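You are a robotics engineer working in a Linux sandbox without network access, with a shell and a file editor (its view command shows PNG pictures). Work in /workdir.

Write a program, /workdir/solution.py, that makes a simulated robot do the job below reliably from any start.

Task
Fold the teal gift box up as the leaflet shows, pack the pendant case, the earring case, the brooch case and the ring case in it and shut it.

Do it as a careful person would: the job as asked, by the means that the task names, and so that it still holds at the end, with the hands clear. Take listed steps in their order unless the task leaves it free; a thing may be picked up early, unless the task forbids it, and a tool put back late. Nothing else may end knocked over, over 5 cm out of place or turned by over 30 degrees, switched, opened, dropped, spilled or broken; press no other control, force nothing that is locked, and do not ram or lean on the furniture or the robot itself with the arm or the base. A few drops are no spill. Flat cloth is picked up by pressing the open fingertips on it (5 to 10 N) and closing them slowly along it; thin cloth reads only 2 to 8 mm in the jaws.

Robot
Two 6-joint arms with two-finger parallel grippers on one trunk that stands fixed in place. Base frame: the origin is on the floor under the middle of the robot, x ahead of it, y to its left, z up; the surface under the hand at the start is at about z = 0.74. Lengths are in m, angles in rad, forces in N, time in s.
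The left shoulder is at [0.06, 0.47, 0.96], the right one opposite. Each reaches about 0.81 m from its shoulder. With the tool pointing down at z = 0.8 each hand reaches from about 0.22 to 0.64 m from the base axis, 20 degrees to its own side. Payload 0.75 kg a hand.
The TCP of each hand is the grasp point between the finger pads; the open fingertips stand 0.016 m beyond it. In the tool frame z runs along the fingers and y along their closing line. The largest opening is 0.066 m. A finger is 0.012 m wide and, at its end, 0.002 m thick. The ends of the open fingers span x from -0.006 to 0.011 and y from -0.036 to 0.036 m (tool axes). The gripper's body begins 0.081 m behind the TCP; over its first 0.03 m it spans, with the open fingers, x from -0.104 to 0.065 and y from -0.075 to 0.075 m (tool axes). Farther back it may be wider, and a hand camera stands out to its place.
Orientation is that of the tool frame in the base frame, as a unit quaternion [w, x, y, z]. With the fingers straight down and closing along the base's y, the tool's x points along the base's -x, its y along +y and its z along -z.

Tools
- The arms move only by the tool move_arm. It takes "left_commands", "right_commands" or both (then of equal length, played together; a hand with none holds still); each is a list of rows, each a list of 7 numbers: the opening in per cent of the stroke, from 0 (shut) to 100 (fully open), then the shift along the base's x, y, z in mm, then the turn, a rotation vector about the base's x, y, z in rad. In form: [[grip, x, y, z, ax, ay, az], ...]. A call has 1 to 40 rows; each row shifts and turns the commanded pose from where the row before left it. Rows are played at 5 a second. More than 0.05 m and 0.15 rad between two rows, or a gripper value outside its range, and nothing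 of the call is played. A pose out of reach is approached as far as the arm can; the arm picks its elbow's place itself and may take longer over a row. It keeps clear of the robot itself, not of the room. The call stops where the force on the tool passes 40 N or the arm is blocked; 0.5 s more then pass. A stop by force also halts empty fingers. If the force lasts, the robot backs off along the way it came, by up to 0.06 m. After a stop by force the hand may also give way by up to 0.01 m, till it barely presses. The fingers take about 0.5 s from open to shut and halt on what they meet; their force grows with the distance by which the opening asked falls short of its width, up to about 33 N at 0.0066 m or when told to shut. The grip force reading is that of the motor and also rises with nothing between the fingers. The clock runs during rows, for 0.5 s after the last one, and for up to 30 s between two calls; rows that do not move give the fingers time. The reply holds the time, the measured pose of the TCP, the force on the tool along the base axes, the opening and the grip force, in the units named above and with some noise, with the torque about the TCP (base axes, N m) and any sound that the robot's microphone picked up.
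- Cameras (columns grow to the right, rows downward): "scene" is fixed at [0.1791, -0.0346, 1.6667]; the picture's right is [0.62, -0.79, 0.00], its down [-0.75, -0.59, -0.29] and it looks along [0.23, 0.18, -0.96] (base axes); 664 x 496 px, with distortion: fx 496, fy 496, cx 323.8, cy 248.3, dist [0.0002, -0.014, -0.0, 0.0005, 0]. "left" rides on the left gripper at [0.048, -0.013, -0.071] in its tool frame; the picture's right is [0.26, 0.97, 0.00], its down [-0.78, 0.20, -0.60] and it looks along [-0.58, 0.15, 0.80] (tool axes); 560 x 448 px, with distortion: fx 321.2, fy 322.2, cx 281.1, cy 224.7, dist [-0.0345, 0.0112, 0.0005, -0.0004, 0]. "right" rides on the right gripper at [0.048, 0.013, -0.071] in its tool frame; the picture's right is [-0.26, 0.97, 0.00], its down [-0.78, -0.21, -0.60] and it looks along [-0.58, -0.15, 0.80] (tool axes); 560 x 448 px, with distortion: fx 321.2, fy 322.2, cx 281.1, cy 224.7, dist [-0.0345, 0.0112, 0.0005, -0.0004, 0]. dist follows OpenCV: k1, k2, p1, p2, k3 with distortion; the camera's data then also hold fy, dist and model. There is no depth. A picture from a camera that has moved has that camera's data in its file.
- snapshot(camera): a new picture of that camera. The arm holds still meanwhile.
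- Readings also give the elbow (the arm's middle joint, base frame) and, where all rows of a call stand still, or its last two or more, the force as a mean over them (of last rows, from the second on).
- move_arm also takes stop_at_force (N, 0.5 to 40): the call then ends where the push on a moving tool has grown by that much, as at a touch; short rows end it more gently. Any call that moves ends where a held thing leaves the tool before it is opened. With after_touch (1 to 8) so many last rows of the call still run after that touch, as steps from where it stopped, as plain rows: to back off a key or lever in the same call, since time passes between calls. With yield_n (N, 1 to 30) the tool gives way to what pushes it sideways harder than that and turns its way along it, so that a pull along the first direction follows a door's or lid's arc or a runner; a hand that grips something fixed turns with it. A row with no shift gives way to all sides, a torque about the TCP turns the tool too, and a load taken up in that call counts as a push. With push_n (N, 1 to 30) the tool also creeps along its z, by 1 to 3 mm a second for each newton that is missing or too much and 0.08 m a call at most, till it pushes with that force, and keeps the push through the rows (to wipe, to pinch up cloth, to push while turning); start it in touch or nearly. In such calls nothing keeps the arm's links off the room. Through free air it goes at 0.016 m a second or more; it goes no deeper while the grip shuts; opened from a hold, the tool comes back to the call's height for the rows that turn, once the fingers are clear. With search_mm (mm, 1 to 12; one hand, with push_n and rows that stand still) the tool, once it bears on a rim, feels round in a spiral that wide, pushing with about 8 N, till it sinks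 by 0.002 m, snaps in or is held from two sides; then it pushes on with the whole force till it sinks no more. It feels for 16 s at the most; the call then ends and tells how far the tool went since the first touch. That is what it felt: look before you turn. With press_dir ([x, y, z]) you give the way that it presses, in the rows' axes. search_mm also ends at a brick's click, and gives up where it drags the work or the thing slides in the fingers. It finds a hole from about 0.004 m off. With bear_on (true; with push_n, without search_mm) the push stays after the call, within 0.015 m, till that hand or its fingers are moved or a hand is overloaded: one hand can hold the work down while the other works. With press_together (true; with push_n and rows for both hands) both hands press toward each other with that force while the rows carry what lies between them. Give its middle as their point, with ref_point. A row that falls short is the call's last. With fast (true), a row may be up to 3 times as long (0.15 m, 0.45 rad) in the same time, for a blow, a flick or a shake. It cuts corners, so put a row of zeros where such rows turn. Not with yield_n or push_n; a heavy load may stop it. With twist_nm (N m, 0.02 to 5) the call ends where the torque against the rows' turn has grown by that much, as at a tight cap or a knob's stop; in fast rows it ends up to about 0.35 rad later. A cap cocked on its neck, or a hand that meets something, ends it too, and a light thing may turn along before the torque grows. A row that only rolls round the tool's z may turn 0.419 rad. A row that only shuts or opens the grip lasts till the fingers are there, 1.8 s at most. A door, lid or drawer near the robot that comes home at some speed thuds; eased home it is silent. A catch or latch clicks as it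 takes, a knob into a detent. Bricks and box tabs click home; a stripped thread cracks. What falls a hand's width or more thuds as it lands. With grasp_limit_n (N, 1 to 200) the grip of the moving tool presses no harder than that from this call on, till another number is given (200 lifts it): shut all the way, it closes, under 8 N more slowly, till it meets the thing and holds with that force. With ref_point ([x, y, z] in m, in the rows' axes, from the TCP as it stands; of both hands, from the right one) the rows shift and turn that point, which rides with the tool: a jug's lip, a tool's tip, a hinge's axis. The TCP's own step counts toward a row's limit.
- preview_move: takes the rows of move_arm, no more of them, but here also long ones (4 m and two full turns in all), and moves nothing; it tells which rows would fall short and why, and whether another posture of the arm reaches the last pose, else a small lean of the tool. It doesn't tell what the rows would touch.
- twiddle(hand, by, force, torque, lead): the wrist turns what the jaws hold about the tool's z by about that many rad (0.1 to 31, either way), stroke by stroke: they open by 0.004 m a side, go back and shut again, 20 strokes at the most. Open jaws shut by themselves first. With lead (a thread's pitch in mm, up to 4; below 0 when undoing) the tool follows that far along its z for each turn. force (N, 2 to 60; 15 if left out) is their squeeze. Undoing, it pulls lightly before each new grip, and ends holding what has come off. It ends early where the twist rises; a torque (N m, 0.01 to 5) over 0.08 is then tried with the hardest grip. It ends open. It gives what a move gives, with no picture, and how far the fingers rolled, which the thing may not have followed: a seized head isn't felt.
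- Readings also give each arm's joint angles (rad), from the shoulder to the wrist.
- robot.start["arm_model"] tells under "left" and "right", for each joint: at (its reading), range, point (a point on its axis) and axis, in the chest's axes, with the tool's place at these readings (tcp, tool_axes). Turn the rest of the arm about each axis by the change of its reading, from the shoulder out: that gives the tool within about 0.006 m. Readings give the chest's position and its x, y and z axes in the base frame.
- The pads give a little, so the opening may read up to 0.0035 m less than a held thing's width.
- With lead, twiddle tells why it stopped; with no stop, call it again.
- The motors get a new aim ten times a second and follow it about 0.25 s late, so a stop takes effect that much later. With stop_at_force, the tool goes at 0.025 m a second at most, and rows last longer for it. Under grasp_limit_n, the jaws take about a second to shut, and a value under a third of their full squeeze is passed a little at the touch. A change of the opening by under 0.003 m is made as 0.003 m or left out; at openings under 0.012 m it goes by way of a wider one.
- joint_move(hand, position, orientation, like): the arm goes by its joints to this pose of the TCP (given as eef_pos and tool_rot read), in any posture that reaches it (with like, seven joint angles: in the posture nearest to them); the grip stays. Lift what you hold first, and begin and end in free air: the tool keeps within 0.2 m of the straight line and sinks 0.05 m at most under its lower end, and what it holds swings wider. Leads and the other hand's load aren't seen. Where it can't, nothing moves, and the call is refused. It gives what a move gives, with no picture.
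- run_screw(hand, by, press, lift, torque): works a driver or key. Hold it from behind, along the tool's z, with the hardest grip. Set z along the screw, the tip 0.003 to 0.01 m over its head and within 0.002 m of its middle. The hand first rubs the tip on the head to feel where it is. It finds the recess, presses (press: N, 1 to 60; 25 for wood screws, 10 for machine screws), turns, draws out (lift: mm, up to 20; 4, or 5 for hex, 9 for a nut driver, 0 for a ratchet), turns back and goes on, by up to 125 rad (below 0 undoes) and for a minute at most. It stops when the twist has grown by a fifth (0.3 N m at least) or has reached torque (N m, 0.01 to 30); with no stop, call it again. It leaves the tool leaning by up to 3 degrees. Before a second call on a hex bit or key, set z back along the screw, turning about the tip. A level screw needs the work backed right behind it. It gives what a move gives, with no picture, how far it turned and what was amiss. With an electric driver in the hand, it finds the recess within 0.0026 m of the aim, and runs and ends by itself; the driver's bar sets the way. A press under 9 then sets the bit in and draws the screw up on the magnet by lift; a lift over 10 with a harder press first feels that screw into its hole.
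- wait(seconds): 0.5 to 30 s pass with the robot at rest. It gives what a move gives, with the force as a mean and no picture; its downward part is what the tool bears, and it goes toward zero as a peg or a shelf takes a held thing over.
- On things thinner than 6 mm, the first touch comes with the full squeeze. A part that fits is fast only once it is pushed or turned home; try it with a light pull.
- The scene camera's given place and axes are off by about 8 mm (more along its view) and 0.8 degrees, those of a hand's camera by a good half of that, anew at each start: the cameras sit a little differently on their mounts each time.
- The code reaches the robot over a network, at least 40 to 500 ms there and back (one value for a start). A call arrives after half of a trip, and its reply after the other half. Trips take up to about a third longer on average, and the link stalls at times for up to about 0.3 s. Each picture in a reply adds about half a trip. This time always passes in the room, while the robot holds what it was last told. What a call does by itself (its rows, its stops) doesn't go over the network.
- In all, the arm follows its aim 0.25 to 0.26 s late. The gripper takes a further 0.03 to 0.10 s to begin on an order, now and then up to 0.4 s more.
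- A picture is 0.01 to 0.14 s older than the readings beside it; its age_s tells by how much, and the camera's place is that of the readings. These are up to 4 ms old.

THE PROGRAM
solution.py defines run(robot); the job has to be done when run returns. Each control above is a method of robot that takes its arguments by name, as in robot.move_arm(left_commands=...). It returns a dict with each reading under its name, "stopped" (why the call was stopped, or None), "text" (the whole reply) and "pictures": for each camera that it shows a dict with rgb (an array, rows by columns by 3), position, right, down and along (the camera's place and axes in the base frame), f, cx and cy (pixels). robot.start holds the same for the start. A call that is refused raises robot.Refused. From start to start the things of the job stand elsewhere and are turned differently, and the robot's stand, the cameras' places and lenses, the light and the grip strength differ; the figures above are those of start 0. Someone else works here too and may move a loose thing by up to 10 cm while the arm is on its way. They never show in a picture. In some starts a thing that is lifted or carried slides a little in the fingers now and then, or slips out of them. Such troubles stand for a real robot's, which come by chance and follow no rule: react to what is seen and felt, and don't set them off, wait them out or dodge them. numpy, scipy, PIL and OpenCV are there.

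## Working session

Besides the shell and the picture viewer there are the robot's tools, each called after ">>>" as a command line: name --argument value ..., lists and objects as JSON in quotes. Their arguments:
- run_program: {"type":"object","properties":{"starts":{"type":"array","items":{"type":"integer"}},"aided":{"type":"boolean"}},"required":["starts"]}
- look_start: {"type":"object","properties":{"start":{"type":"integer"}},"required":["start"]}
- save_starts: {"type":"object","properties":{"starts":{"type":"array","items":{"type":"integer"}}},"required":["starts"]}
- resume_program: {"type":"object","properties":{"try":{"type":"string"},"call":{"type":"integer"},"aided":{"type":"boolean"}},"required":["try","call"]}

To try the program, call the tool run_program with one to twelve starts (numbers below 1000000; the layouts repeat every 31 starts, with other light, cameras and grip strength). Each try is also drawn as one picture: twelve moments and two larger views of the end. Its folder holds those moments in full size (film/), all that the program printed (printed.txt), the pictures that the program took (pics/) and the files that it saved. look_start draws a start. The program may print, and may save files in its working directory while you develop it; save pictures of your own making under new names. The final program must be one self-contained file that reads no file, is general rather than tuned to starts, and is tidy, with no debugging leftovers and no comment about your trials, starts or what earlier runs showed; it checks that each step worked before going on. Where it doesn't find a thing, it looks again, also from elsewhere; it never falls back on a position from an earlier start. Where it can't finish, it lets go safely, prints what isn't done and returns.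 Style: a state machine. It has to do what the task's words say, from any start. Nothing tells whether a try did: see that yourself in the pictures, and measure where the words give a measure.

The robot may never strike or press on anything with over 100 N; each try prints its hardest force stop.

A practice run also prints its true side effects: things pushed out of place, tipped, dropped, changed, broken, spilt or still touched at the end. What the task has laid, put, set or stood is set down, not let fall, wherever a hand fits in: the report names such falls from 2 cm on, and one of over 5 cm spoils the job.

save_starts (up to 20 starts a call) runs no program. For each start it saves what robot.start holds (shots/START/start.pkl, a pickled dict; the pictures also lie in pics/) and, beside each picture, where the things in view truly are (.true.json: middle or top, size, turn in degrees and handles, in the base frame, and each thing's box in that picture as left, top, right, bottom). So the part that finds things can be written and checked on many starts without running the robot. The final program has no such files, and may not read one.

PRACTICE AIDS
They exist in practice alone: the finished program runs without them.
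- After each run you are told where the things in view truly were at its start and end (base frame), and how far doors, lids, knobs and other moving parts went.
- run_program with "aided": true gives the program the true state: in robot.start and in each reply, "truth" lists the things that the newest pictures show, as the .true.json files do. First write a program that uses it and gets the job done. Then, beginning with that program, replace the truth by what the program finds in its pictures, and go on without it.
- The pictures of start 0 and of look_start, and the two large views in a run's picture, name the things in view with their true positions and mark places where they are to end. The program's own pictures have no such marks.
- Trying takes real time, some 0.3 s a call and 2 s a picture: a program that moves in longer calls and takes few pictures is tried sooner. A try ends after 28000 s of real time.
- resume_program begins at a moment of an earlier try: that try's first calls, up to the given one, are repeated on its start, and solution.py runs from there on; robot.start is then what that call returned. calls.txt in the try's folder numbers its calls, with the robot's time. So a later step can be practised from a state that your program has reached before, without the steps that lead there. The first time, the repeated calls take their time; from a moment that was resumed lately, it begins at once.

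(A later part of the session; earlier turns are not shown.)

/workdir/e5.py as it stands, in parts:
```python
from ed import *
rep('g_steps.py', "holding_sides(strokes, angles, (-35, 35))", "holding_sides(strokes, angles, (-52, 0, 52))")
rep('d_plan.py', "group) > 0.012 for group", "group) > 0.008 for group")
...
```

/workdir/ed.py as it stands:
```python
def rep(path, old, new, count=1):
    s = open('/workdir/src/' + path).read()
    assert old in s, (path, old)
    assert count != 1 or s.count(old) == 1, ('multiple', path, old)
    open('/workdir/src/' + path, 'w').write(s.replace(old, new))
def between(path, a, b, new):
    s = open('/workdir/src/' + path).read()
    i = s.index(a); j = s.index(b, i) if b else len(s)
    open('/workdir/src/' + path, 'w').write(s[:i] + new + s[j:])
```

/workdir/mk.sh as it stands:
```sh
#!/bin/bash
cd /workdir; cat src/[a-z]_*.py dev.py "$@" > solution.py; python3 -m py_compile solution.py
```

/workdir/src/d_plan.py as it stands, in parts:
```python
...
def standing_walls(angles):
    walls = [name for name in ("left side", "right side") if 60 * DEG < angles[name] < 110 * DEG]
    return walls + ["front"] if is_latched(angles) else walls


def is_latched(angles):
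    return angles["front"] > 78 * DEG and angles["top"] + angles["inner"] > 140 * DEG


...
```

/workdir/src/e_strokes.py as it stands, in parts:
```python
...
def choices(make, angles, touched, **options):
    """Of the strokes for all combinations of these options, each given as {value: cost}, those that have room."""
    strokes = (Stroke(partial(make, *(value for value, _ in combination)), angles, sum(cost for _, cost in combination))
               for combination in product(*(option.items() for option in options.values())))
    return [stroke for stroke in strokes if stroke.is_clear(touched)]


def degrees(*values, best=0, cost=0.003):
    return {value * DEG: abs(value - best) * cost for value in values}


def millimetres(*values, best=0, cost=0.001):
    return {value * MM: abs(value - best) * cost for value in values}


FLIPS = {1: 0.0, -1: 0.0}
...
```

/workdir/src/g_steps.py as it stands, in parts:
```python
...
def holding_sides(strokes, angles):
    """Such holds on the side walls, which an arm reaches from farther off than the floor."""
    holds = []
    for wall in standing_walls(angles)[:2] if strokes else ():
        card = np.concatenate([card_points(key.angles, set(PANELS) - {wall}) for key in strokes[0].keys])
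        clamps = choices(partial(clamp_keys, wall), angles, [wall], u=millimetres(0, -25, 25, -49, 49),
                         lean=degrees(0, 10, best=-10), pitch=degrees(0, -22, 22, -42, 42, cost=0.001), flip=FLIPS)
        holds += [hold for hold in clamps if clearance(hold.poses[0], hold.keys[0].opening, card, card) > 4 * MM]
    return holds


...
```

```bash
cd /workdir; cat t69.py; cat src/d_plan.py
```

```text
from ck import *
for s in (10,11,16,18,20,21,22,23,29,30,32,38):
    n=[l.split()[0] for l in open('runs/081_start%d/log.txt'%s) if 'PLAN' in l and 'raise the back' in l and l.rstrip().endswith(')]')][0]
    job=load('081_start%d/ck_%s.pkl'%(s,n)); rig=job.rig; A=rig.belief.angles()
    t=raising(A); out=[]
    for holds in (t.holds[0], holding_sides(t.strokes,A), holding(t.strokes,(0,-45,45),[-28,-10])):
        b=best_plan(rig,t._replace(holds=[holds]),rig.belief.box()[None])
        out.append('%d %.2f %s'%(len(holds),b.score,b.stroke and (b.side[0],b.stroke.make.args[0][0],np.round(carry(b.holds[0].poses[0],TIP)*1000).astype(int).tolist())))
    print(s,n,out)


# ---------------------------------------------------------------- room for the hands and the box

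class Hull:
    """A convex piece of the hand as half-spaces, with points along its edges."""

    def __init__(self, corners):
        hull = ConvexHull(corners)
        planes = np.unique(hull.equations.round(6), axis=0)
        self.normals, self.offsets = planes[:, :3], -planes[:, 3]
        on = abs(corners @ self.normals.T - self.offsets) < 1e-5
        self.points = np.concatenate([
            np.linspace(corners[i], corners[j], int(np.linalg.norm(corners[i] - corners[j]) / (2 * MM)) + 2)
            for i, j in combinations(hull.vertices, 2) if (on[i] & on[j]).sum() >= 2])

    def distance(self, points):
        return (points @ self.normals.T - self.offsets).max(axis=-1)


FINGERS = {s: Hull(finger_hull(s, 0.0)) for s in (1, -1)}
PALM_HULLS = [Hull(part) for part in PALM]
# The hand as balls (x, y, z, radius); those of the fingers move apart with them.
PALM_BALLS = np.array([(0, y, -92, 40) for y in (-50, 0, 50)] + [(0, 0, z, 42) for z in (-140, -190)]
                      + [(-78, 0, -107, 40), (46, 0, -82, 32)]) * MM
FINGER_BALLS = np.array([(4, 2, 6, 11), (2, 7, -14, 18), (0, 14, -45, 27)]) * MM
BODY_X, BODY_Z = 0.182, 0.836              # the robot's own platform reaches this far and this high
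BODY_MARGINS = np.repeat([6, 38, 6, 12], [16, 4, 12, 16]) * MM     # for each corner of a hand; its motor needs more
SIDES = ("left", "right")
OTHER = {"left": "right", "right": "left"}


def finger_points(finger, opening):
    return FINGERS[finger].points + finger * opening / 2 * EY


def hand_balls(pose, opening):
    balls = np.concatenate([PALM_BALLS] + [(FINGER_BALLS + (0, opening / 2, 0, 0)) * (1, s, 1, 1) for s in (1, -1)])
    return np.c_[carry(pose, balls[:, :3]), balls[:, 3]]


def balls_apart(a, b):
    """The least gap between two sets of balls; b may be a stack of such sets."""
    gaps = cdist(a[:, :3], b.reshape(-1, 4)[:, :3]) - a[:, 3:] - b.reshape(-1, 4)[:, 3]
    return gaps.min(axis=0).reshape(b.shape[:-1]).min(axis=-1)


def hand_corners(pose, opening):
    return carry(pose, np.concatenate(PALM + [finger_hull(s, opening)[:8] for s in (1, -1)]))


def from_body(corners):
    """How much room a hand with these corners (or each of many) has to spare from the robot's platform."""
    distances = np.linalg.norm(np.maximum(corners[..., ::2] - (BODY_X, BODY_Z), 0), axis=-1)
    return (distances - np.resize(BODY_MARGINS, corners.shape[-2])).min(axis=-1)


def card_points(angles, panels=PANELS):
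    """Points all over these panels, in the box frame."""
    frames = panel_frames(np.eye(4), angles)
    return np.concatenate([np.empty((0, 3))] + [carry(frames[s.panel], s.cloud) for s in SOLIDS if s.panel in panels])


def clearance(pose, opening, for_palm, for_fingers):
    """The least gap from a hand's palm to one set of points on the card and from its fingers to another."""
    palm, fingers = (carry(inverse(pose), points) for points in (for_palm, for_fingers))
    palm, fingers = palm[palm[:, 2] < -0.05], fingers[(abs(fingers) < 0.08).all(axis=1)]
    gaps = [hull.distance(palm) for hull in PALM_HULLS]
    gaps += [hull.distance(fingers - s * opening / 2 * EY) for s, hull in FINGERS.items()]
    return np.concatenate(gaps).min(initial=0.02) - CARD / 2


class Room:
    """Which of the table is bare, and how high the things on the rest of it may be."""

    CELL, CORNER, SHAPE = 5 * MM, np.array([0.0, -0.7]), (190, 300)
    TALL, BESIDE, LOW = 0.13, 0.05, 0.022
    NEAR_EDGE, FAR = 0.27, 0.6

    def __init__(self):
        self.cells = np.c_[np.indices(self.SHAPE).reshape(2, -1).T * self.CELL + self.CORNER,
                           np.full(np.prod(self.SHAPE), TABLE_Z)]
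        self.bare = np.zeros(len(self.cells), bool)
        self.cases = {}                        # where each case was last seen outside the box
        self.measure()

    def see(self, belief, picture):
        """Any picture can show that the table is bare; only the one from above, that something stands on it."""
        pose = belief.camera(picture)
        pixels, depth = picture.pixels(pose, self.cells)
        seen = (depth > 0.05) & picture.inside(pixels) & ~picture.at(belief.hidden(picture, pose, 6), pixels)
        seen &= ~picture.at(picture.is_teal, pixels)
        colour = np.log(picture.at(picture.rgb, pixels) + 4)
        tint = colour[:, ::2] - colour[:, 1:2]
        card = carry(belief.box(), card_points(belief.angles()))
        near_card = cKDTree(card).query(self.cells, distance_upper_bound=0.05)[0]
        wood = seen & (near_card > 0.015) & (near_card < 0.05) & (tint[:, 0] - tint[:, 1] > 0.3)
        if wood.sum() > 50:
            table = np.linalg.norm(tint - np.median(tint[wood], axis=0), axis=1) < 0.2
            self.bare |= seen & table
            if picture.camera == "scene":
                self.bare &= ~seen | table | (colour.max(axis=1) < np.median(colour[wood, 0]) - 0.6)
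        self.bare |= near_card < 9 * MM
        self.measure()

    def measure(self):
        taken = ~self.bare & (self.cells[:, 0] > self.NEAR_EDGE)
        taken = cv2.morphologyEx(taken.reshape(self.SHAPE).astype(np.uint8), cv2.MORPH_OPEN, np.ones((4, 4), np.uint8))
        heights = np.where(self.cells[:, 0] > self.FAR, self.TALL, self.BESIDE)
        for place in self.cases.values():
            heights[np.linalg.norm(self.cells[:, :2] - place[:2], axis=1) < 0.11] = self.LOW
        self.heights = cv2.dilate(taken * heights.reshape(self.SHAPE), np.ones((5, 5), np.uint8))
        outside, inside = (cv2.distanceTransform(mask, cv2.DIST_L2, 5) for mask in (1 - taken, taken))
        self.distances = (outside - inside) * self.CELL

    def at(self, grid, points):
        index = np.round((points[..., :2] - self.CORNER) / self.CELL).astype(int)
        return grid[np.clip(index[..., 0], 0, self.SHAPE[0] - 1), np.clip(index[..., 1], 0, self.SHAPE[1] - 1)]

    def hand_fits(self, corners):
        """Whether a hand with these corners (or each of many) is clear of the things around and of the robot."""
        height = self.at(self.heights, corners)
        return ((corners[..., 2] > TABLE_Z + height + 0.01) | (height == 0)).all(axis=-1) & (from_body(corners) > 0)


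# ---------------------------------------------------------------- choosing a stroke, an arm and a place
# Strokes are given in the box frame, so that they follow the box when it is seen to have moved.

class Stroke:
    """One way to do a step: make(angles) gives its keys for the creases as they are."""

    def __init__(self, make, angles, cost=0.0, sides=SIDES):
        self.make, self.cost, self.sides = make, cost, sides
        keys = make(angles)
        self.keys = [keys[i] for i in np.unique(np.linspace(0, len(keys) - 1, 7).round().astype(int))]
        self.poses = np.array([key.pose for key in self.keys])
        self.wrists = self.poses[:, :3, 3] - Chain.HAND * self.poses[:, :3, 2]
        self.corners = np.concatenate([hand_corners(key.pose, key.opening) for key in self.keys])
        self.balls = np.array([hand_balls(key.pose, key.opening) for key in self.keys])

    def is_clear(self, touched):
        """Whether the hand keeps off the table and the card; the fingers may touch the named panels."""
        rest = [name for name in PANELS if name not in touched]
        return all(hand_corners(key.pose, 0.0)[:8 * len(PALM), 2].min() > 0.015
                   and clearance(key.pose, key.opening, card_points(key.angles), card_points(key.angles, rest)) > 2 * MM
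                   for key in self.keys)

    def ease(self, rig, side, boxes, tried=()):
        """How well an arm can play the stroke with the box in each of these frames; -inf where it cannot.

        It counts against a posture if it is like one that was tried before.
        """
        chain = rig.hands[side].chain
        q = chain.joints(boxes[:, None] @ self.poses) - rig.belief[side][:6]
        room = chain.room(q).min(axis=1)
        able = (side in self.sides) & (room > 0.08) & (abs(np.diff(q, axis=1)).max(axis=(1, 2), initial=0) < 1.5)
        alike = sum(abs(q[:, -1] - posture).max(axis=1) < 0.3 for hand, posture in tried if hand == side)
        ease = np.where(able, np.minimum(room, 0.4) - self.cost - 0.08 * alike, -np.inf)
        corners = spread_over(boxes[able], self.corners)
        ease[able] -= np.where(rig.room.hand_fits(corners), 15 * np.maximum(0.016 - from_body(corners), 0), np.inf)
        return ease


def pressing(spot, lean, heading, spin, angles):
    """The key at which the shut fingers stand on a spot of the box frame."""
    rot = turn(heading * EZ) @ turn(lean * EY) @ turn(spin * EZ) @ DOWN
    tip = np.r_[finger_hull(1, 0)[:4], finger_hull(-1, 0)[:4]]
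    low = tip[tip @ rot[2] < (tip @ rot[2]).min() + 0.3 * MM].mean(axis=0)
    return [Key(frame(rot, spot - rot @ low), 0.0, angles=angles)]


def lifted(pose, distance):
    """A pose on the way off a hold, which leads up and then back along the fingers."""
    rise = min(distance, 0.018)
    return shifted(pose, rise * EZ - (distance - rise) * pose[:3, 2])


def laid_over(pose, edge):
    """The pose, shifted so that the shut fingers lie across an edge along x, their tips reaching beyond it."""
    pose = shifted(pose, (edge[1] + 6 * MM - carry(pose, finger_hull(1, 0)[:4] * (1, 0, 1))[:, 1].min()) * EY)
    points = carry(pose, np.r_[finger_points(1, 0), finger_points(-1, 0)])
    over = points[abs(points[:, 1] - edge[1]) < MM]
    return shifted(pose, (edge - over[over[:, 2].argmin()]) * (1, 0, 1))


def leaning(wall, spot, lean, heading, spin, angles):
    """The key at which the shut fingers, from outside, lie across a wall's top at a spot of its inner edge."""
    about = frame(np.c_[-PANELS[wall].axis, np.cross(PANELS[wall].axis, EZ), EZ])
    spot = carry(inverse(about), spot)
    return [key._replace(pose=about @ laid_over(key.pose, spot)) for key in pressing(spot, lean, heading, spin, angles)]


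TILTS = [(0, 0), *product((22, 43), range(0, 360, 30))]
RIM = np.array([0, -58.4, 44])             # the inner edge of the latched front wall's top, in mm
RIM_TILTS = list(product((45, 55), range(-150, -29, 15)))


def holds_on(spots, stages, wall=None):
    """Ways to press on one of these spots (in mm), flat or on a wall, that keep clear of the card in these stages."""
    spots = np.array(list(spots)) * MM
    make, tilts = (partial(leaning, wall), RIM_TILTS) if wall else (pressing, TILTS)
    points = np.concatenate([card_points(angles) for angles in stages])
    points = points[points[:, 2] > spots[0, 2] + 3 * MM]
    holds = [Stroke(partial(make, spot, lean * DEG, heading * DEG, spin * DEG), stages[0], lean / 300)
             for spot, (lean, heading), spin in product(spots, tilts, (0, 90, 180, 270))]
    return [hold for hold in holds if hold.corners[:8 * len(PALM), 2].min() > 0.015
            and clearance(hold.poses[0], 0.0, points, points) > 4 * MM]


# A task is one step of the job: the strokes that could do it, the procedure that plays one, and up to two lists of
# holds for the other hand: of the first it needs one all through the stroke, of the second one at its end.
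SPANS = slice(None), slice(-1, None)
Task = namedtuple("Task", "name creases strokes holds perform")
Plan = namedtuple("Plan", "score task side stroke holds index", defaults=(None,) * 5)


def standing_walls(angles):
    walls = [name for name in ("left side", "right side") if 60 * DEG < angles[name] < 110 * DEG]
    return walls + ["front"] if is_latched(angles) else walls


def is_latched(angles):
    return angles["front"] > 78 * DEG and angles["top"] + angles["inner"] > 140 * DEG


def footprint(angles):
    """Points round the box as it is seen from above, in the box frame."""
    cell, half = 3 * MM, 100
    mask = np.zeros((2 * half,) * 2, np.uint8)
    mask[tuple(np.round(card_points(angles)[:, 1::-1] / cell).astype(int).T + half)] = 1
    mask = cv2.morphologyEx(mask, cv2.MORPH_CLOSE, np.ones((7, 7), np.uint8))
    rim = max(cv2.findContours(mask, cv2.RETR_EXTERNAL, cv2.CHAIN_APPROX_NONE)[0], key=len)[::4, 0]
    return np.c_[(rim - half) * cell, np.zeros(len(rim))]


class Places:
    """The places to which the box can be slid without touching anything, and the way to each."""

    STEP = np.array([0.015, 0.015, 10 * DEG])

    def __init__(self, rig, margin):
        now, may_turn = rig.belief["place"], standing_walls(rig.belief.angles())
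        counts = [np.arange(np.ceil((low - at) / step), (high - at) / step)
                  for low, high, at, step in zip((0.27, -0.05), (0.56, 0.42), now, self.STEP)]
        counts = [np.union1d(steps, [0]) for steps in counts] + [np.arange(-19, 20) if may_turn else [0]]
        cells = np.stack(np.meshgrid(*counts, indexing="ij"), axis=-1)
        self.places, here = now + cells * self.STEP, (cells == 0).all(axis=-1)
        rim = spread_over(placed(self.places.reshape(-1, 3)), footprint(rig.belief.angles()))
        space = np.minimum(rig.room.at(rig.room.distances, rim), rim[..., 0] - BODY_X - 6 * MM)
        space = space.min(axis=1).reshape(here.shape)
        self.steps = np.where(here, 0.0, np.inf)
        for step in range(1, here.size):
            free = space >= min(margin, space[here][0] + 3 * MM * (step - 2))
            reached = binary_dilation(np.isfinite(self.steps), np.ones((3, 3, 3))) & free & np.isinf(self.steps)
            if not reached.any():
                break
            self.steps[reached] = step
        self.cells = np.argwhere(np.isfinite(self.steps))
        self.boxes = placed(self.places[tuple(self.cells.T)])
        self.costs = 0.03 * self.steps[tuple(self.cells.T)]

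    def way(self, index):
        cell, home, way = self.cells[index], np.argwhere(self.steps == 0)[0], []
        while self.steps[tuple(cell)] > 0:
            way.insert(0, self.places[tuple(cell)])
            nearer = self.cells[(abs(self.cells - cell).max(axis=1) == 1)
                                & (self.steps[tuple(self.cells.T)] < self.steps[tuple(cell)])]
            aim = cell + (home - cell) / self.steps[tuple(cell)]
            cell = min(nearer, key=lambda near: np.linalg.norm(near - aim))
        return way


def arms_cross(left, right):
    """Whether with the wrists at these points one hand would stand in the way of the other's forearm."""
    crossed = left[..., 1] < right[..., 1] - 0.06
    for side, own, other in (("left", left, right), ("right", right, left)):
        way, apart = unit((Chain(side).shoulder - own)[..., :2]), (other - own)[..., :2]
        along = (apart * way).sum(axis=-1)
        crossed |= (along > 0) & ((apart ** 2).sum(axis=-1) - along ** 2 < 0.085 ** 2)
    return crossed


def crowding(stroke, span, others):
    """The cost of each of some other hands being close to a part of a stroke; infinite where they would touch."""
    apart = balls_apart(np.concatenate(stroke.balls[span]), others)
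    return np.where(apart > -0.005, 40 * np.maximum(0.008 - apart, 0), np.inf)


def best_plan(rig, task, boxes, costs=0.0):
    """The best arm, stroke and holds for a task, with the box in one of these frames."""
    best, tried = Plan(-np.inf), rig.tried[task.name]
    if not (task.strokes and all(task.holds)):
        return best
    balls = [np.array([np.concatenate(hold.balls) for hold in holds]) for holds in task.holds]
    for late in range(1, len(balls)):          # the hand has to come down to this hold beside the other
        above = [hand_balls(shifted(lifted(hold.poses[0], 0.04), 0.02 * EZ), 0) for hold in task.holds[late]]
        balls[late] = np.concatenate([balls[late], above], axis=1)
    wrists = [np.array([hold.wrists[-1:] for hold in holds]) for holds in task.holds]
    crowded = [[crowding(stroke, span, group) for group, span in zip(balls, SPANS)] for stroke in task.strokes]
    for side in SIDES:
        ease = np.array([stroke.ease(rig, side, boxes, tried) for stroke in task.strokes]) - costs
        places = np.argsort(-ease.max(axis=0))[:1500]
        places = places[np.isfinite(ease.max(axis=0)[places])]
        holding = [np.array([hold.ease(rig, OTHER[side], boxes[places], tried) for hold in holds]) for holds in task.holds]
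        for stroke, own, rows in zip(task.strokes, ease[:, places], crowded):
            tables = [table - row[:, None] for row, table in zip(rows, holding)]
            hope = 0.6 * own + 0.4 * np.min([table.max(axis=0) for table in tables] or [own], axis=0)
            for j in np.argsort(-hope)[:200]:
                if hope[j] <= best.score:
                    break
                box, columns = boxes[places[j]], []
                for table, theirs, span in zip(tables, wrists, SPANS):
                    pair = {side: carry(box, stroke.wrists[span]), OTHER[side]: carry(box, theirs)}
                    columns.append(np.where(arms_cross(**pair).any(axis=1), -np.inf, table[:, j]))
                score = 0.6 * own[j] + 0.4 * min([column.max() for column in columns] or [own[j]])
                if score > best.score:
                    best = Plan(score, task, side, stroke,
                                [holds[column.argmax()] for holds, column in zip(task.holds, columns)], places[j])
    return best


def plan_any(rig, makers, content):
    """A plan for one of some tasks, and the way along which to slide the box first if no plan reaches this score."""
    tasks, best = [], Plan(-np.inf)
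    for make in makers:
        tasks.append(make())
        best = max(best, best_plan(rig, tasks[-1], rig.belief.box()[None]), key=lambda plan: plan.score)
        if best.score > content:
            return best, []
    for margin, enough in ((0.012, 0.0), (0.002, -np.inf), (-0.012, -np.inf)):
        places = Places(rig, margin)
        moved = max((best_plan(rig, task, places.boxes, places.costs) for task in tasks), key=lambda plan: plan.score)
        plan, way = (moved, places.way(moved.index)) if moved.score > best.score + 0.06 else (best, [])
        if plan.score > enough:
            return plan, way
    raise Trouble(f"no hand finds a way to {tasks[0].name}")
```

```bash
cd /workdir; python - <<'E'
from ed import *
rep('g_steps.py','''        clamps = choices(partial(clamp_keys, wall), angles, [wall], u=millimetres(0, -25, 25, -49, 49),
                         lean=degrees(0, 10, best=-10), pitch=degrees(0, -22, 22, -42, 42, cost=0.001), flip=FLIPS)
''','''        clamps = choices(partial(clamp_keys, wall), angles, [wall], u=millimetres(0, -25, 25, -49, 49), lean=leans,
                         pitch=degrees(0, -22, 22, -42, 42, cost=0.001), flip=FLIPS)
''')
rep('g_steps.py','''    holds = []
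    for wall in standing_walls(angles)[:2] if strokes else ():''','''    holds, leans = [], degrees(0) if is_latched(angles) else degrees(0, 10, best=-10)
    for wall in standing_walls(angles)[:2] if strokes else ():''')
E
./mk.sh x1.py; cat x1.py; time python t69.py
```

```text
Job.SETBACKS=4; Job.TRIES=3
RESUME='/workdir/runs/081_start38/ck_491.pkl'
SPLIT=('ease','raise the back')
10 496 ["212 0.25 ('l', 'l', [52, -50, 45])", '8 -inf None', "35 0.09 ('l', 'l', [45, -5, 5])"]
11 516 ["213 0.22 ('l', 'l', [52, -50, 45])", "8 0.20 ('l', 'l', [87, 0, 29])", '37 -inf None']
16 536 ["214 0.37 ('l', 'l', [87, 0, 29])", "8 0.37 ('l', 'l', [87, 0, 29])", "39 0.06 ('l', 'l', [45, -5, 5])"]
18 564 ["212 0.19 ('l', 'l', [55, -49, 43])", '8 -inf None', '35 -inf None']
20 489 ["213 0.35 ('l', 'l', [87, 0, 29])", "8 0.35 ('l', 'l', [87, 0, 29])", '37 -inf None']
21 537 ["214 0.33 ('l', 'l', [87, 0, 29])", "8 0.33 ('l', 'l', [87, 0, 29])", '39 -inf None']
22 576 ["213 0.22 ('l', 'r', [-60, -51, 44])", '8 -inf None', '37 -inf None']
23 518 ["214 0.13 ('l', 'l', [87, 0, 29])", "8 0.13 ('l', 'l', [87, 0, 29])", '39 -inf None']
29 552 ["213 0.32 ('l', 'l', [87, 0, 29])", "8 0.32 ('l', 'l', [87, 0, 29])", '37 -inf None']
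30 569 ["213 0.20 ('l', 'r', [-49, -51, 45])", '8 -inf None', '37 -inf None']
32 526 ["214 0.27 ('l', 'l', [87, 0, 29])", "8 0.27 ('l', 'l', [87, 0, 29])", '39 -inf None']
38 502 ["212 0.28 ('l', 'l', [87, 0, 29])", "8 0.28 ('l', 'l', [87, 0, 29])", '35 -inf None']
real	0m21.211s
user	0m21.223s
sys	0m0.104s
```

>>> resume_program --try "081_start38" --call 491 --aided true

```text
start 38: the program ran to its end; ended at 2078 s after 310 calls; force stops 1, the hardest at 40 N; side effects: none; picture: runs/083_start38/film.png
truly, at the start (base frame, m): teal gift box middle [0.387, 0.136, 0.741], turned -75.0 degrees; pendant case middle [0.421, -0.134, 0.752], turned 131.0 degrees; teal gift box inside top [0.389, 0.137, 0.743], turned -75.0 degrees; earring case middle [0.371, -0.068, 0.752], turned 121.0 degrees; brooch case middle [0.357, -0.182, 0.752], turned 124.0 degrees; ring case middle [0.308, -0.117, 0.752], turned 135.0 degrees; teal gift box front wall middle [0.304, 0.114, 0.741], turned to -0.0 degrees (shut 90.0, open 0.0); teal gift box wall top middle [0.281, 0.108, 0.741], turned to -0.0 degrees (shut 90.0, open 0.0); teal gift box inner wall middle [0.259, 0.102, 0.741], turned to 0.0 degrees (shut 90.0, open 0.0); teal gift box right front ear middle [0.33, 0.011, 0.741], turned to -0.0 degrees (shut 90.0, open 0.0); teal gift box right side middle [0.415, 0.033, 0.741], turned to 0.0 degrees (shut 90.0, open 0.0); teal gift box left front ear middle [0.275, 0.216, 0.741], turned to -0.0 degrees (shut 90.0, open 0.0); teal gift box left side middle [0.36, 0.239, 0.741], turned to 0.0 degrees (shut 90.0, open 0.0); order tray middle [0.365, -0.126, 0.744], turned 127.0 degrees; teal gift box back wall middle [0.471, 0.159, 0.741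], turned to -0.0 degrees (shut 90.0, open 0.0); teal gift box right back ear middle [0.498, 0.056, 0.741], turned to 0.0 degrees (shut 90.0, open 0.0)
truly, at the end (base frame, m): teal gift box middle [0.288, 0.062, 0.741], turned -37.0 degrees; pendant case middle [0.33, 0.062, 0.751], turned 143.0 degrees; teal gift box inside top [0.289, 0.063, 0.743], turned -37.0 degrees; earring case middle [0.275, 0.102, 0.751], turned -33.0 degrees; brooch case middle [0.299, 0.021, 0.751], turned 144.0 degrees; ring case middle [0.251, 0.06, 0.751], turned 53.0 degrees; polishing cloth middle [0.458, -0.397, 0.756], its own corners [[0.374, -0.363, 0.741], [0.354, -0.445, 0.742], [0.524, -0.395, 0.741], [0.495, -0.272, 0.741]], 32% lying open; folded work t-shirt middle [0.422, 0.591, 0.769], turned -89.0 degrees; folded work t-shirt middle [0.428, 0.583, 0.749], turned -91.0 degrees; teal gift box left lid wing middle [0.257, 0.154, 0.829], turned to 97.1 degrees (shut 90.0, open 0.0); teal gift box left back ear middle [0.276, 0.151, 0.761], turned to 87.8 degrees (shut 90.0, open 0.0); teal gift box lid middle [0.33, 0.118, 0.831], turned to 57.1 degrees (shut 90.0, open 0.0); teal gift box lid flap middle [0.308, 0.089, 0.885], turned to 83.8 degrees (shut 90.0, open 0.0); teal gift box back wall middle [0.335, 0.125, 0.758], turned to 52.8 degrees (shut 90.0, open 0.0); order tray middle [0.365, -0.127, 0.744], turned 127.0 degrees; teal gift box left side middle [0.219, 0.114, 0.762], turned to 91.4 degrees (shut 90.0, open 0.0)
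truly, parts that move: teal gift box front wall turns from 90 (shut) to 0 (open) degrees: -0 at the start, -0 to 90.7 on the way, 89.3 at the end; teal gift box wall top turns from 90 (shut) to 0 (open) degrees: -0 at the start, -0 to 94 on the way, 92.2 at the end; teal gift box inner wall turns from 90 (shut) to 0 (open) degrees: 0 at the start, 0 to 92.7 on the way, 86.8 at the end; teal gift box right front ear turns from 90 (shut) to 0 (open) degrees: -0 at the start, -0 to 89.5 on the way, 89.5 at the end; teal gift box right side turns from 90 (shut) to 0 (open) degrees: 0 at the start, 0 to 91.9 on the way, 91.3 at the end; teal gift box left front ear turns from 90 (shut) to 0 (open) degrees: -0 at the start, -0 to 89.5 on the way, 89.5 at the end; teal gift box left side turns from 90 (shut) to 0 (open) degrees: 0 at the start, 0 to 91.5 on the way, 91.4 at the end; teal gift box back wall turns from 90 (shut) to 0 (open) degrees: -0 at the start, -0.2 to 90.7 on the way, 52.8 at the end
Not done: shutting the lid (it did not work to shut the lid).
```

```bash
cd /workdir; W=190 ./L 520 9999 083_start38 | grep -v "look .* ok" | head -150
```

```text
524 PLAN 3s raise the back wall left 0.17 [0.17, 0.0, 0.5, -1.0] [([87, -8, 44], [0.0, 0.0, 0.733, -1.0])] 12 [298.8 136.4 -65.9]
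526 PLAN 3s raise the back wall left 0.17 [0.17, 0.0, 0.5, -1.0] [([87, -8, 44], [0.0, 0.0, 0.733, -1.0])] 12 [299. 136.6 -65.9]
529 f [-1, 1] l [-85 29 23] miss [ 1.4 -1. 1.4] F [-1 0 2] w 31.1 | y174 t0 bk -0 lid 0 flap 67? Lw 101 Rw 101?
530 grip 15 l [-84 29 20] miss [ 3.2 -1.1 -1.2] F [-1 0 3] w 2.3 | y174 t0 bk 0 lid -0 flap 67? Lw 101 Rw 101?
532 grip 200 l [14 89 26] miss [-0.5 -0.2 3. ] F [0 1 0] w 30.1 | y-66 t0 bk -0 lid 0 flap 67? Lw 101 Rw 101?
535 PLAN 1s raise the back wall left 0.38 [0.17, 0.0, 0.5, -1.0] [([87, -8, 44], [0.0, 0.0, 0.733, -1.0])] 
544 f [-1, 1] r [88 2 29] miss [ 0.7 1.9 -0.3] F [ 5 -3 3] w 21.2 | y-66 t0 bk -0 lid 0? flap 67? Lw 101? Rw 101
545 grip 18 r [87 3 29] miss [-0.2 2.9 0.1] F [ 3 -3 2] w 2.1 | y-66 t0 bk 0 lid 0? flap 67? Lw 101? Rw 101
546 f [-1, 1] r [87 4 29] miss [-0.3 3.9 0.1] F [ 2 -1 25] w 2.1 | y-66 t0 bk 0 lid 0? flap 67? Lw 101? Rw 101
549 f [-1, 1] l [-81 171 16] miss [-1.6 0.6 1.5] F [1 0 1] w 26.0 | y-66 t0 bk 0 lid -0 flap 67 Lw 101 Rw 101
550 grip 8.0 l [-82 170 13] miss [-2.5 -0.4 -1.8] F [4 0 2] w 2.1 | y-65 t0 bk 0 lid 0 flap 67 Lw 98 Rw 101
551 f [20, 1] l [-82 162 51] miss [-2.7 3.5 1.4] F [ 3 6 -3] w 2.1 | T 288 137 752 y-64 t7 bk 10 lid 1 flap 67 Lw 91 Rw 101
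552 f [40, 1] l [-85 141 82] miss [-5.7 5.2 3.1] F [ 0 6 -3] w 2.5 | T 282 137 755 y-61 t9 bk 18 lid 11 flap 67 Lw 90 Rw 101
553 f [60, 1] l [-83 110 102] miss [-4.3 5.2 3.6] F [ 1 4 -1] w 2.5 | T 282 137 750 y-61 t6 bk 42 lid 11 flap 67 Lw 92 Rw 101
554 f [81, 1] l [-83 73 108] miss [-4.1 5. 2.4] F [-3 4 5] w 2.8 | T 282 137 745 y-62 t3 bk 64 lid 10 flap 67 Lw 94 Rw 101
555 f [91, 1] l [-83 54 107] miss [-4. 3.9 2.5] F [-3 2 4] w 3.0 | T 282 137 744 y-62 t1 bk 64? lid 9 flap 67 Lw 94 Rw 101
557 f [68, 1] l [-79 93 106] miss [0.4 2.1 3.2] F [-3 -1 -2] w 2.5 | T 285 137 747 y-63 t3 bk 57 lid 8 flap 67 Lw 95 Rw 101
558 f [45, 1] l [-79 130 87] miss [0.4 1.6 1.5] F [-6 -3 1] w 2.5 | T 287 138 746 y-65 t3 bk 38 lid 4 flap 67 Lw 95 Rw 101
559 f [34, 1] l [-77 145 73] miss [1.6 1.5 1.8] F [-5 -4 1] w 2.5 | T 289 138 746 y-65 t3 bk 29 lid 2 flap 67 Lw 95 Rw 101
560 grip 200 l [-77 146 73] miss [2.3 2.1 1.4] F [-2 -1 1] w 26.5 | T 289 138 745 y-66 t2 bk 30 lid 0 flap 67 Lw 95 Rw 101
563 grip 200 r [86 2 28] miss [-2. 2.8 -1. ] F [ 1 -1 1] w 21.2 | y-66 t0 bk 30 lid 0 flap 67 Lw 95 Rw 101
572 case s pend 1.00 [ 427.7 -134.2 131.5] ([0.421, -0.134, 0.752], 131.0, 0)
572 case s earr 0.94 [378.3 -68.9 119.6] ([0.371, -0.069, 0.752], 121.0, 0)
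572 case s broo 1.00 [ 365.4 -182.3 125.1] ([0.357, -0.183, 0.752], 124.0, 0)
572 case s ring 1.00 [ 314. -117.7 135.5] ([0.308, -0.117, 0.752], 135.0, 0)
572 PLAN 0s pack the pendant case right 0.09 [] [] 
574 case r pend 0.37 [ 412. -120.4 130.9] ([0.391, -0.133, 0.752], 135.0, 0)
574 TROUBLE the pendant case has moved
577 grip 200 r [303 10 71] miss [1.3 0.4 0. ] F [-1 4 -1] w 66.0 | y-66 t0 
586 case s pend 1.00 [ 397. -132.7 136.3] ([0.391, -0.133, 0.752], 135.0, 0)
586 case s earr 0.96 [378.1 -68.3 119.9] ([0.371, -0.069, 0.752], 121.0, 0)
586 case s broo 1.00 [ 364.7 -182.1 124.8] ([0.357, -0.183, 0.752], 124.0, 0)
586 case s ring 1.00 [ 313.8 -117.1 135.5] ([0.308, -0.117, 0.752], 135.0, 0)
586 PLAN 1s pack the pendant case left 0.22 [] [] 2 [327.6 169.5 -86. ]
587 PLAN 1s pack the pendant case left 0.22 [] [] 2 [327.6 169.5 -86. ]
590 f [] l [84 -3 22] miss [-2.8 -3.1 0.1] F [1 1 1] w 29.9 | y-66 t0 
591 grip 15 l [82 -3 19] miss [-4.6 -3.5 -2.9] F [0 0 3] w 1.8 | T 288 144 743 y-67 t1 
593 grip 200 l [64 12 22] miss [-2.1 1.2 -0.3] F [2 0 1] w 30.1 | y-86 t0 
598 case s pend 1.00 [ 397.8 -132.5 135.6] ([0.391, -0.133, 0.752], 135.0, 0)
598 case s earr 0.95 [378.8 -68.2 119.7] ([0.371, -0.069, 0.752], 121.0, 0)
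598 case s broo 1.00 [ 365.4 -182.1 124.8] ([0.357, -0.183, 0.752], 124.0, 0)
598 case s ring 1.00 [ 314.4 -117. 135.5] ([0.308, -0.117, 0.752], 135.0, 0)
598 PLAN 0s pack the pendant case left 0.28 [] [] 
600 case l pend 1.00 [ 399.3 -134.1 134.9] ([0.391, -0.133, 0.752], 135.0, 0)
606 grip l [314 46 13] miss [ 2.6 -1.2 -0.4] F [-5 -2 2] w 38.2 | y-86 t0 
608 look l FAIL 8/32 1.00 B 330 173 y-85.8 | y-86 t0 
610 f [] l [33 22 60] miss [-1.7 -3.3 -3.1] F [-2 -2 1] w 38.2 | y-86 t0 
614 f [] l [35 23 12] miss [ 0.5 -1.9 -0.9] F [-1 -2 3] w 38.2 | y-86 t0 
616 grip l [35 23 12] miss [ 0.9 -1.8 -1.1] F [0 0 0] w 46.2 | y-86 t0 
617 f [] l [36 23 62] miss [ 1.3 -1.9 -1. ] F [ 3 2 -3] w 46.2 | y-86 t0 
619 case l pend 1.00 [355.1 139.9 94.4] ([0.349, 0.141, 0.751], 94.0, 0)
621 case s earr 0.95 [378.4 -68.2 119.8] ([0.371, -0.069, 0.752], 121.0, 0)
621 case s broo 1.00 [ 365.2 -182. 124.2] ([0.357, -0.183, 0.752], 124.0, 0)
621 case s ring 1.00 [ 313.9 -117. 45.5] ([0.308, -0.117, 0.752], 135.0, 0)
621 PLAN 0s pack the earring case left 0.36 [] [] 
623 case l earr 0.93 [379.9 -70.7 120.9] ([0.371, -0.069, 0.752], 121.0, 0)
629 grip l [242 29 6] miss [-4.5 -2.8 -5. ] F [-1 0 6] w 34.7 | y-86 t0 
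631 look l FAIL 12/17 1.00 B 330 172 y-85.6 | y-86 t0 
633 f [] l [-31 24 59] miss [-0.9 -1.4 -1.9] F [-5 -3 0] w 34.7 | y-86 t0 
637 f [] l [-32 26 9] miss [-1.1 0.5 -2.4] F [1 0 2] w 34.7 | y-86 t0 
639 grip l [-33 25 8] miss [-1.9 -0. -3.2] F [1 1 1] w 41.9 | y-86 t0 
640 f [] l [-32 27 63] miss [-1.7 1.5 1.3] F [-1 -1 -3] w 41.9 | y-86 t0 
642 case l earr 1.00 [352.5 208.8 94.7] ([0.345, 0.209, 0.751], -85.0, 0)
644 case s broo 1.00 [ 365.3 -182.8 124.9] ([0.357, -0.183, 0.752], 124.0, 0)
644 case s ring 0.99 [ 313.7 -118.1 45.2] ([0.308, -0.117, 0.752], 135.0, 0)
644 PLAN 1s pack the brooch case right 0.14 [] [] 6 [315.5 81. -45.5]
645 PLAN 1s pack the brooch case right 0.14 [] [] 6 [315.5 81.1 -45.5]
648 f [] l [-87 30 20] miss [ 0.3 -0.3 -1.9] F [2 0 2] w 30.8 | y-86 t0 
649 grip 15 l [-88 29 18] miss [-1.1 -0.6 -3.4] F [-1 -1 3] w 2.3 | y-86 t0 
651 grip 200 l [ 3 -56 21] miss [-0.4 -0.5 -1.4] F [0 0 0] w 30.4 | y-46 t0 
656 case s broo 1.00 [ 365.2 -183. 124.2] ([0.357, -0.183, 0.752], 124.0, 0)
656 case s ring 1.00 [ 313.8 -118.1 135.9] ([0.308, -0.117, 0.752], 135.0, 0)
656 PLAN 0s pack the brooch case right 0.32 [] [] 
658 case r broo 1.00 [ 366.4 -182.9 124.4] ([0.357, -0.183, 0.752], 124.0, 0)
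662 grip r [ 227 -146 11] miss [0.3 0.8 0.2] F [0 0 1] w 48.8 | y-46 t0 
665 f [] r [ 33 -24 59] miss [ 1.2 -1. -1.8] F [ 2 -2 0] w 48.8 | y-46 t0 
669 f [] r [ 35 -24 9] miss [ 2.5 -0.5 -2.1] F [ 0 -2 9] w 48.8 | y-46 t0 
671 grip r [ 35 -24 7] miss [ 2.8 -0.7 -4.3] F [-1 2 1] w 55.9 | y-46 t0 
672 f [] r [ 31 -22 62] miss [-0.7 1.7 0.5] F [ 0 0 -2] w 55.9 | y-46 t0 
674 case r broo 1.00 [317.6 39. 134. ] ([0.312, 0.04, 0.751], 134.0, 0)
676 case s ring 1.00 [ 313. -118.1 135.4] ([0.308, -0.117, 0.752], 135.0, 0)
676 PLAN 0s pack the ring case left 0.32 [] [] 
678 case l ring 1.00 [ 315.7 -118.5 134.9] ([0.308, -0.117, 0.752], 135.0, 0)
684 grip l [ 147 -140 13] miss [ 0.4 -0.8 0.8] F [-1 1 1] w 34.7 | y-46 t0 
686 look l FAIL 16/16 0.95 B 313 83 y-45.7 | y-46 t0 
688 f [] l [-26 -22 64] miss [-0.7 0.1 1.5] F [ 3 0 -1] w 34.7 | y-46 t0 
692 f [] l [-26 -23 15] miss [-0.8 -0.9 2.4] F [-4 3 12] w 34.7 | y-46 t0 
694 grip l [-26 -23 15] miss [-0.9 -0.8 2.2] F [-1 0 0] w 41.9 | y-46 t0 
695 f [] l [-25 -23 63] miss [ 0.3 -0. 0.6] F [-1 0 -3] w 41.9 | y-46 t0 
697 case l ring 1.00 [277.4 81.6 45. ] ([0.271, 0.085, 0.751], 44.0, 0)
697 case l broo 0.58 [319.4 36.9 136.8] ([0.312, 0.039, 0.751], 134.0, 0)
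697 case l earr 0.84 [308.3 121.3 135.6] ([0.301, 0.124, 0.751], -45.0, 0)
697 case l pend 0.00 None ([0.348, 0.074, 0.751], 134.0, 0)
699 case l pend 0.73 [357.3 63.6 40.9] ([0.348, 0.074, 0.751], 134.0, 0)
699 PLAN 0s shut the lid left 0.18 [0.0, 0.489, -0.262, 1.0] [([-2, -59, 54], [0.0, 0.803, 0.524, 1.0])] 
708 f [0, 29, 67] r [-12 -50 43] miss [ 1.6 1. -1.9] F [ 1 -2 17] w 0.0 | y-46 t0 bk 30 lid -1? flap 67? Lw 95 Rw 101?
709 bear 22.0 r [-12 -49 43] miss [ 1.6 1.2 -2.1] F [ 0 -1 21] w 0.0 | y-46 t0 bk 30 lid -1? flap 67? Lw 95 Rw 101?
711 f [50, 90, 67] l [ 0 46 68] miss [-0.1 -3.9 -0.2] F [1 0 5] w 62.8 | y-46 t0 bk 91 lid 52 flap 69 Lw 95 Rw 101
712 f r [-13 -91 79] miss [ 0.6 -0.4 -1.7] F [-1 4 -3] w 0.0 | y-46 t0 bk 91 lid 53 flap 69 Lw 95 Rw 101
713 f [66, 90, 67] l [ 0 40 54] miss [-0.4 -0.8 0.1] F [-1 2 6] w 63.3 | y-46 t0 bk 91 lid 66 flap 69 Lw 95 Rw 101
715 f r [ 1 -69 84] miss [1.3 0.5 0.5] F [ 2 -4 2] w 0.0 | y-46 t0 bk 91 lid 66 flap 69 Lw 95 Rw 101
719 both r [ 0 -64 80] miss [0.2 0.7 0.6] F [ 1 -4 3] w 0.0 | y-46 t0 bk 91 lid 68 flap 71 Lw 95 Rw 101
720 both r [ 0 -62 77] miss [0.5 1.2 1.8] F [ 0 -5 4] w 0.0 | y-45 t0 bk 91 lid 68 flap 82 Lw 95 Rw 101
721 both r [ 0 -60 73] miss [0.4 1.3 1.5] F [ 1 -5 3] w 0.0 | y-45 t0 bk 90 lid 66 flap 98 Lw 95 Rw 101
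722 both r [ 2 -57 71] miss [1.9 2.1 2.6] F [ 1 -7 2] w 0.0 | y-45 t0 bk 90 lid 66 flap 109 Lw 95 Rw 101
723 both r [ 3 -52 71] miss [2.5 3.5 4.4] F [ 1 -6 3] w 0.0 | y-45 t0 bk 90 lid 66 flap 121 Lw 95 Rw 101
724 both r [ 2 -49 70] miss [2.2 3.7 5.4] F [ 1 -7 2] w 0.0 | y-45 t0 bk 90 lid 66 flap 128 Lw 95 Rw 101
725 both r [ 3 -50 53] miss [2.9 5.1 5.4] F [-2 -1 3] w 0.0 | y-45 t0 bk 90 lid 68 flap 126 Lw 95 Rw 101
726 both r [ 5 -55 43] miss [ 4.9 -0.1 -4.6] F [ 1 -2 0] w 0.0 | y-44 t0 bk 91 lid 74 flap 120 Lw 95 Rw 101
727 both r [ 1 -69 52] miss [0.7 0.4 1.1] F [-1 4 -4] w 0.0 | y-44 t0 bk 88 lid 83 flap 93 Lw 95 Rw 101
728 f r [ 0 -104 83] miss [ 0.4 0.7 -0. ] F [-1 4 -3] w 0.0 | y-44 t0 bk 88 lid 83 flap 93 Lw 95 Rw 101
734 PLAN 0s shut the lid left 0.18 [0.0, 0.489, -0.262, 1.0] [([-2, -58, 54], [0.0, 0.663, 0.524, 1.0])] 
743 f [52, 54, 87] r [-12 -52 42] miss [ 1.1 -0.9 -1.9] F [ 0 -1 16] w 0.0 | y-37 t0 bk 53 lid 54 flap 84 Lw 95? Rw 101?
744 bear 22.0 r [-12 -52 42] miss [ 1.1 -0.8 -2.2] F [ 0 -1 22] w 0.0 | y-37 t0 bk 53 lid 54 flap 84 Lw 95? Rw 101?
746 f [50, 90, 87] l [-1 44 68] miss [-0.6 -5.6 -0.4] F [2 0 5] w 63.0 | y-38 t0 bk 80 lid 66 flap 84 Lw 97 Rw 101
747 f r [-13 -90 81] miss [0.5 0.7 1.3] F [ 0 4 -3] w 0.0 | y-38 t0 bk 81 lid 66 flap 84 Lw 97 Rw 101
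748 f [66, 90, 87] l [-2 38 59] miss [-1.8 -2.6 4.7] F [-8 3 18] w 62.1 | y-38 t0 bk 88 lid 64 flap 84 Lw 97 Rw 101
750 f r [ 1 -64 90] miss [ 0.6 -1.8 0.9] F [ 1 -5 2] w 0.0 | y-38 t0 bk 89 lid 64 flap 84 Lw 97 Rw 101
754 both r [ 0 -58 85] miss [-0.1 -0.5 -1. ] F [ 1 -6 2] w 0.0 | y-38 t0 bk 88 lid 65 flap 85 Lw 97 Rw 101
755 both r [ 0 -57 83] miss [-0.1 -0.7 -0. ] F [ 0 -5 2] w 0.0 | y-38 t0 bk 87 lid 66 flap 88 Lw 97 Rw 101
756 both r [ 1 -54 82] miss [1.2 1.4 0.8] F [ 1 -5 2] w 0.0 | y-38 t0 bk 86 lid 66 flap 99 Lw 97 Rw 101
757 both r [ 3 -51 80] miss [2.6 2.6 2.1] F [ 1 -5 2] w 0.0 | y-38 t0 bk 86 lid 64 flap 109 Lw 97 Rw 101
758 both r [ 3 -48 79] miss [2.9 3. 2.6] F [ 1 -6 3] w 0.0 | y-38 t0 bk 87 lid 64 flap 114 Lw 97 Rw 101
759 both r [ 3 -46 79] miss [2.6 4. 4.1] F [ 0 -7 3] w 0.0 | y-38 t0 bk 87 lid 64 flap 121 Lw 97 Rw 101
760 both r [ 4 -51 50] miss [3.8 2. 2.1] F [ 1 -1 2] w 0.0 | y-38 t0 bk 85 lid 76 flap 115 Lw 97 Rw 101
761 both r [ 5 -56 42] miss [ 5. -2.1 -6. ] F [ 2 -5 1] w 0.0 | y-37 t0 bk 85 lid 82 flap 111 Lw 97 Rw 101
762 both r [ 0 -68 51] miss [ 0.1 -0.7 0.4] F [ 0 5 -4] w 0.0 | y-37 t0 bk 87 lid 95 flap 84 Lw 97 Rw 101?
763 f r [ 1 -104 84] miss [ 1. -0.2 1.4] F [-1 4 -4] w 0.0 | y-38 t0 bk 87 lid 96 flap 84 Lw 97 Rw 101?
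772 PLAN 0s shut the lid left 0.15 [0.0, 0.489, -0.262, 1.0] [([-2, -59, 54], [0.0, 0.803, 0.524, 1.0])] 
777 f [68, 40, 91] r [-13 -50 43] miss [ 0.5 0.1 -2. ] F [ 1 0 18] w 0.0 | y-34 t0 bk 53 lid 57 flap 84 Lw 97? Rw 100?
779 bear 22.0 r [-13 -50 43] miss [ 0.6 0.2 -2.4] F [ 1 2 21] w 0.0 | y-34 t0 bk 53 lid 57 flap 84 Lw 97? Rw 100?
 ! 781 move_arm stopped in row 19 (left hand): the force on the tool passed its limit 
782 f [50, 90, 91] l [ 1 50 93] miss [-0.2 0.3 -0.1] F [ 0 1 -1] w 62.8 | y-37 t0 bk 69 lid 63 flap 84 Lw 97 Rw 102
782 TROUBLE the left hand was stopped: stopped in row 19 (left hand): the force on the tool passed its limit at 40 N (the readings are from after the stop); the commanded pose is now the mea
786 grip 200 l [ 1 50 94] miss [ 0.3 -0.2 0.5] F [2 0 0] w 65.8 | y-37 t0 bk 69 lid 63 flap 84 Lw 97 Rw 101
794 PLAN 0s shut the lid left 0.06 [0.0, 0.489, -0.262, 1.0] [([-2, -58, 54], [0.0, 0.663, 0.524, 1.0])] 
794 GIVE UP it did not work to shut the lid
797 grip 200 l [-121 39 207] miss [ 1.1 -1. 0.4] F [2 0 0] w 65.8 | y-37 t0 bk 53 lid 57 flap 84 Lw 97 Rw 101
END 801 {'pack the pendant case': 2, 'shut the lid': 4} ['the pendant case has moved', 'the left hand was stopped: stopped in row 19 (left hand): the force on the tool passed its limit at 40
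```

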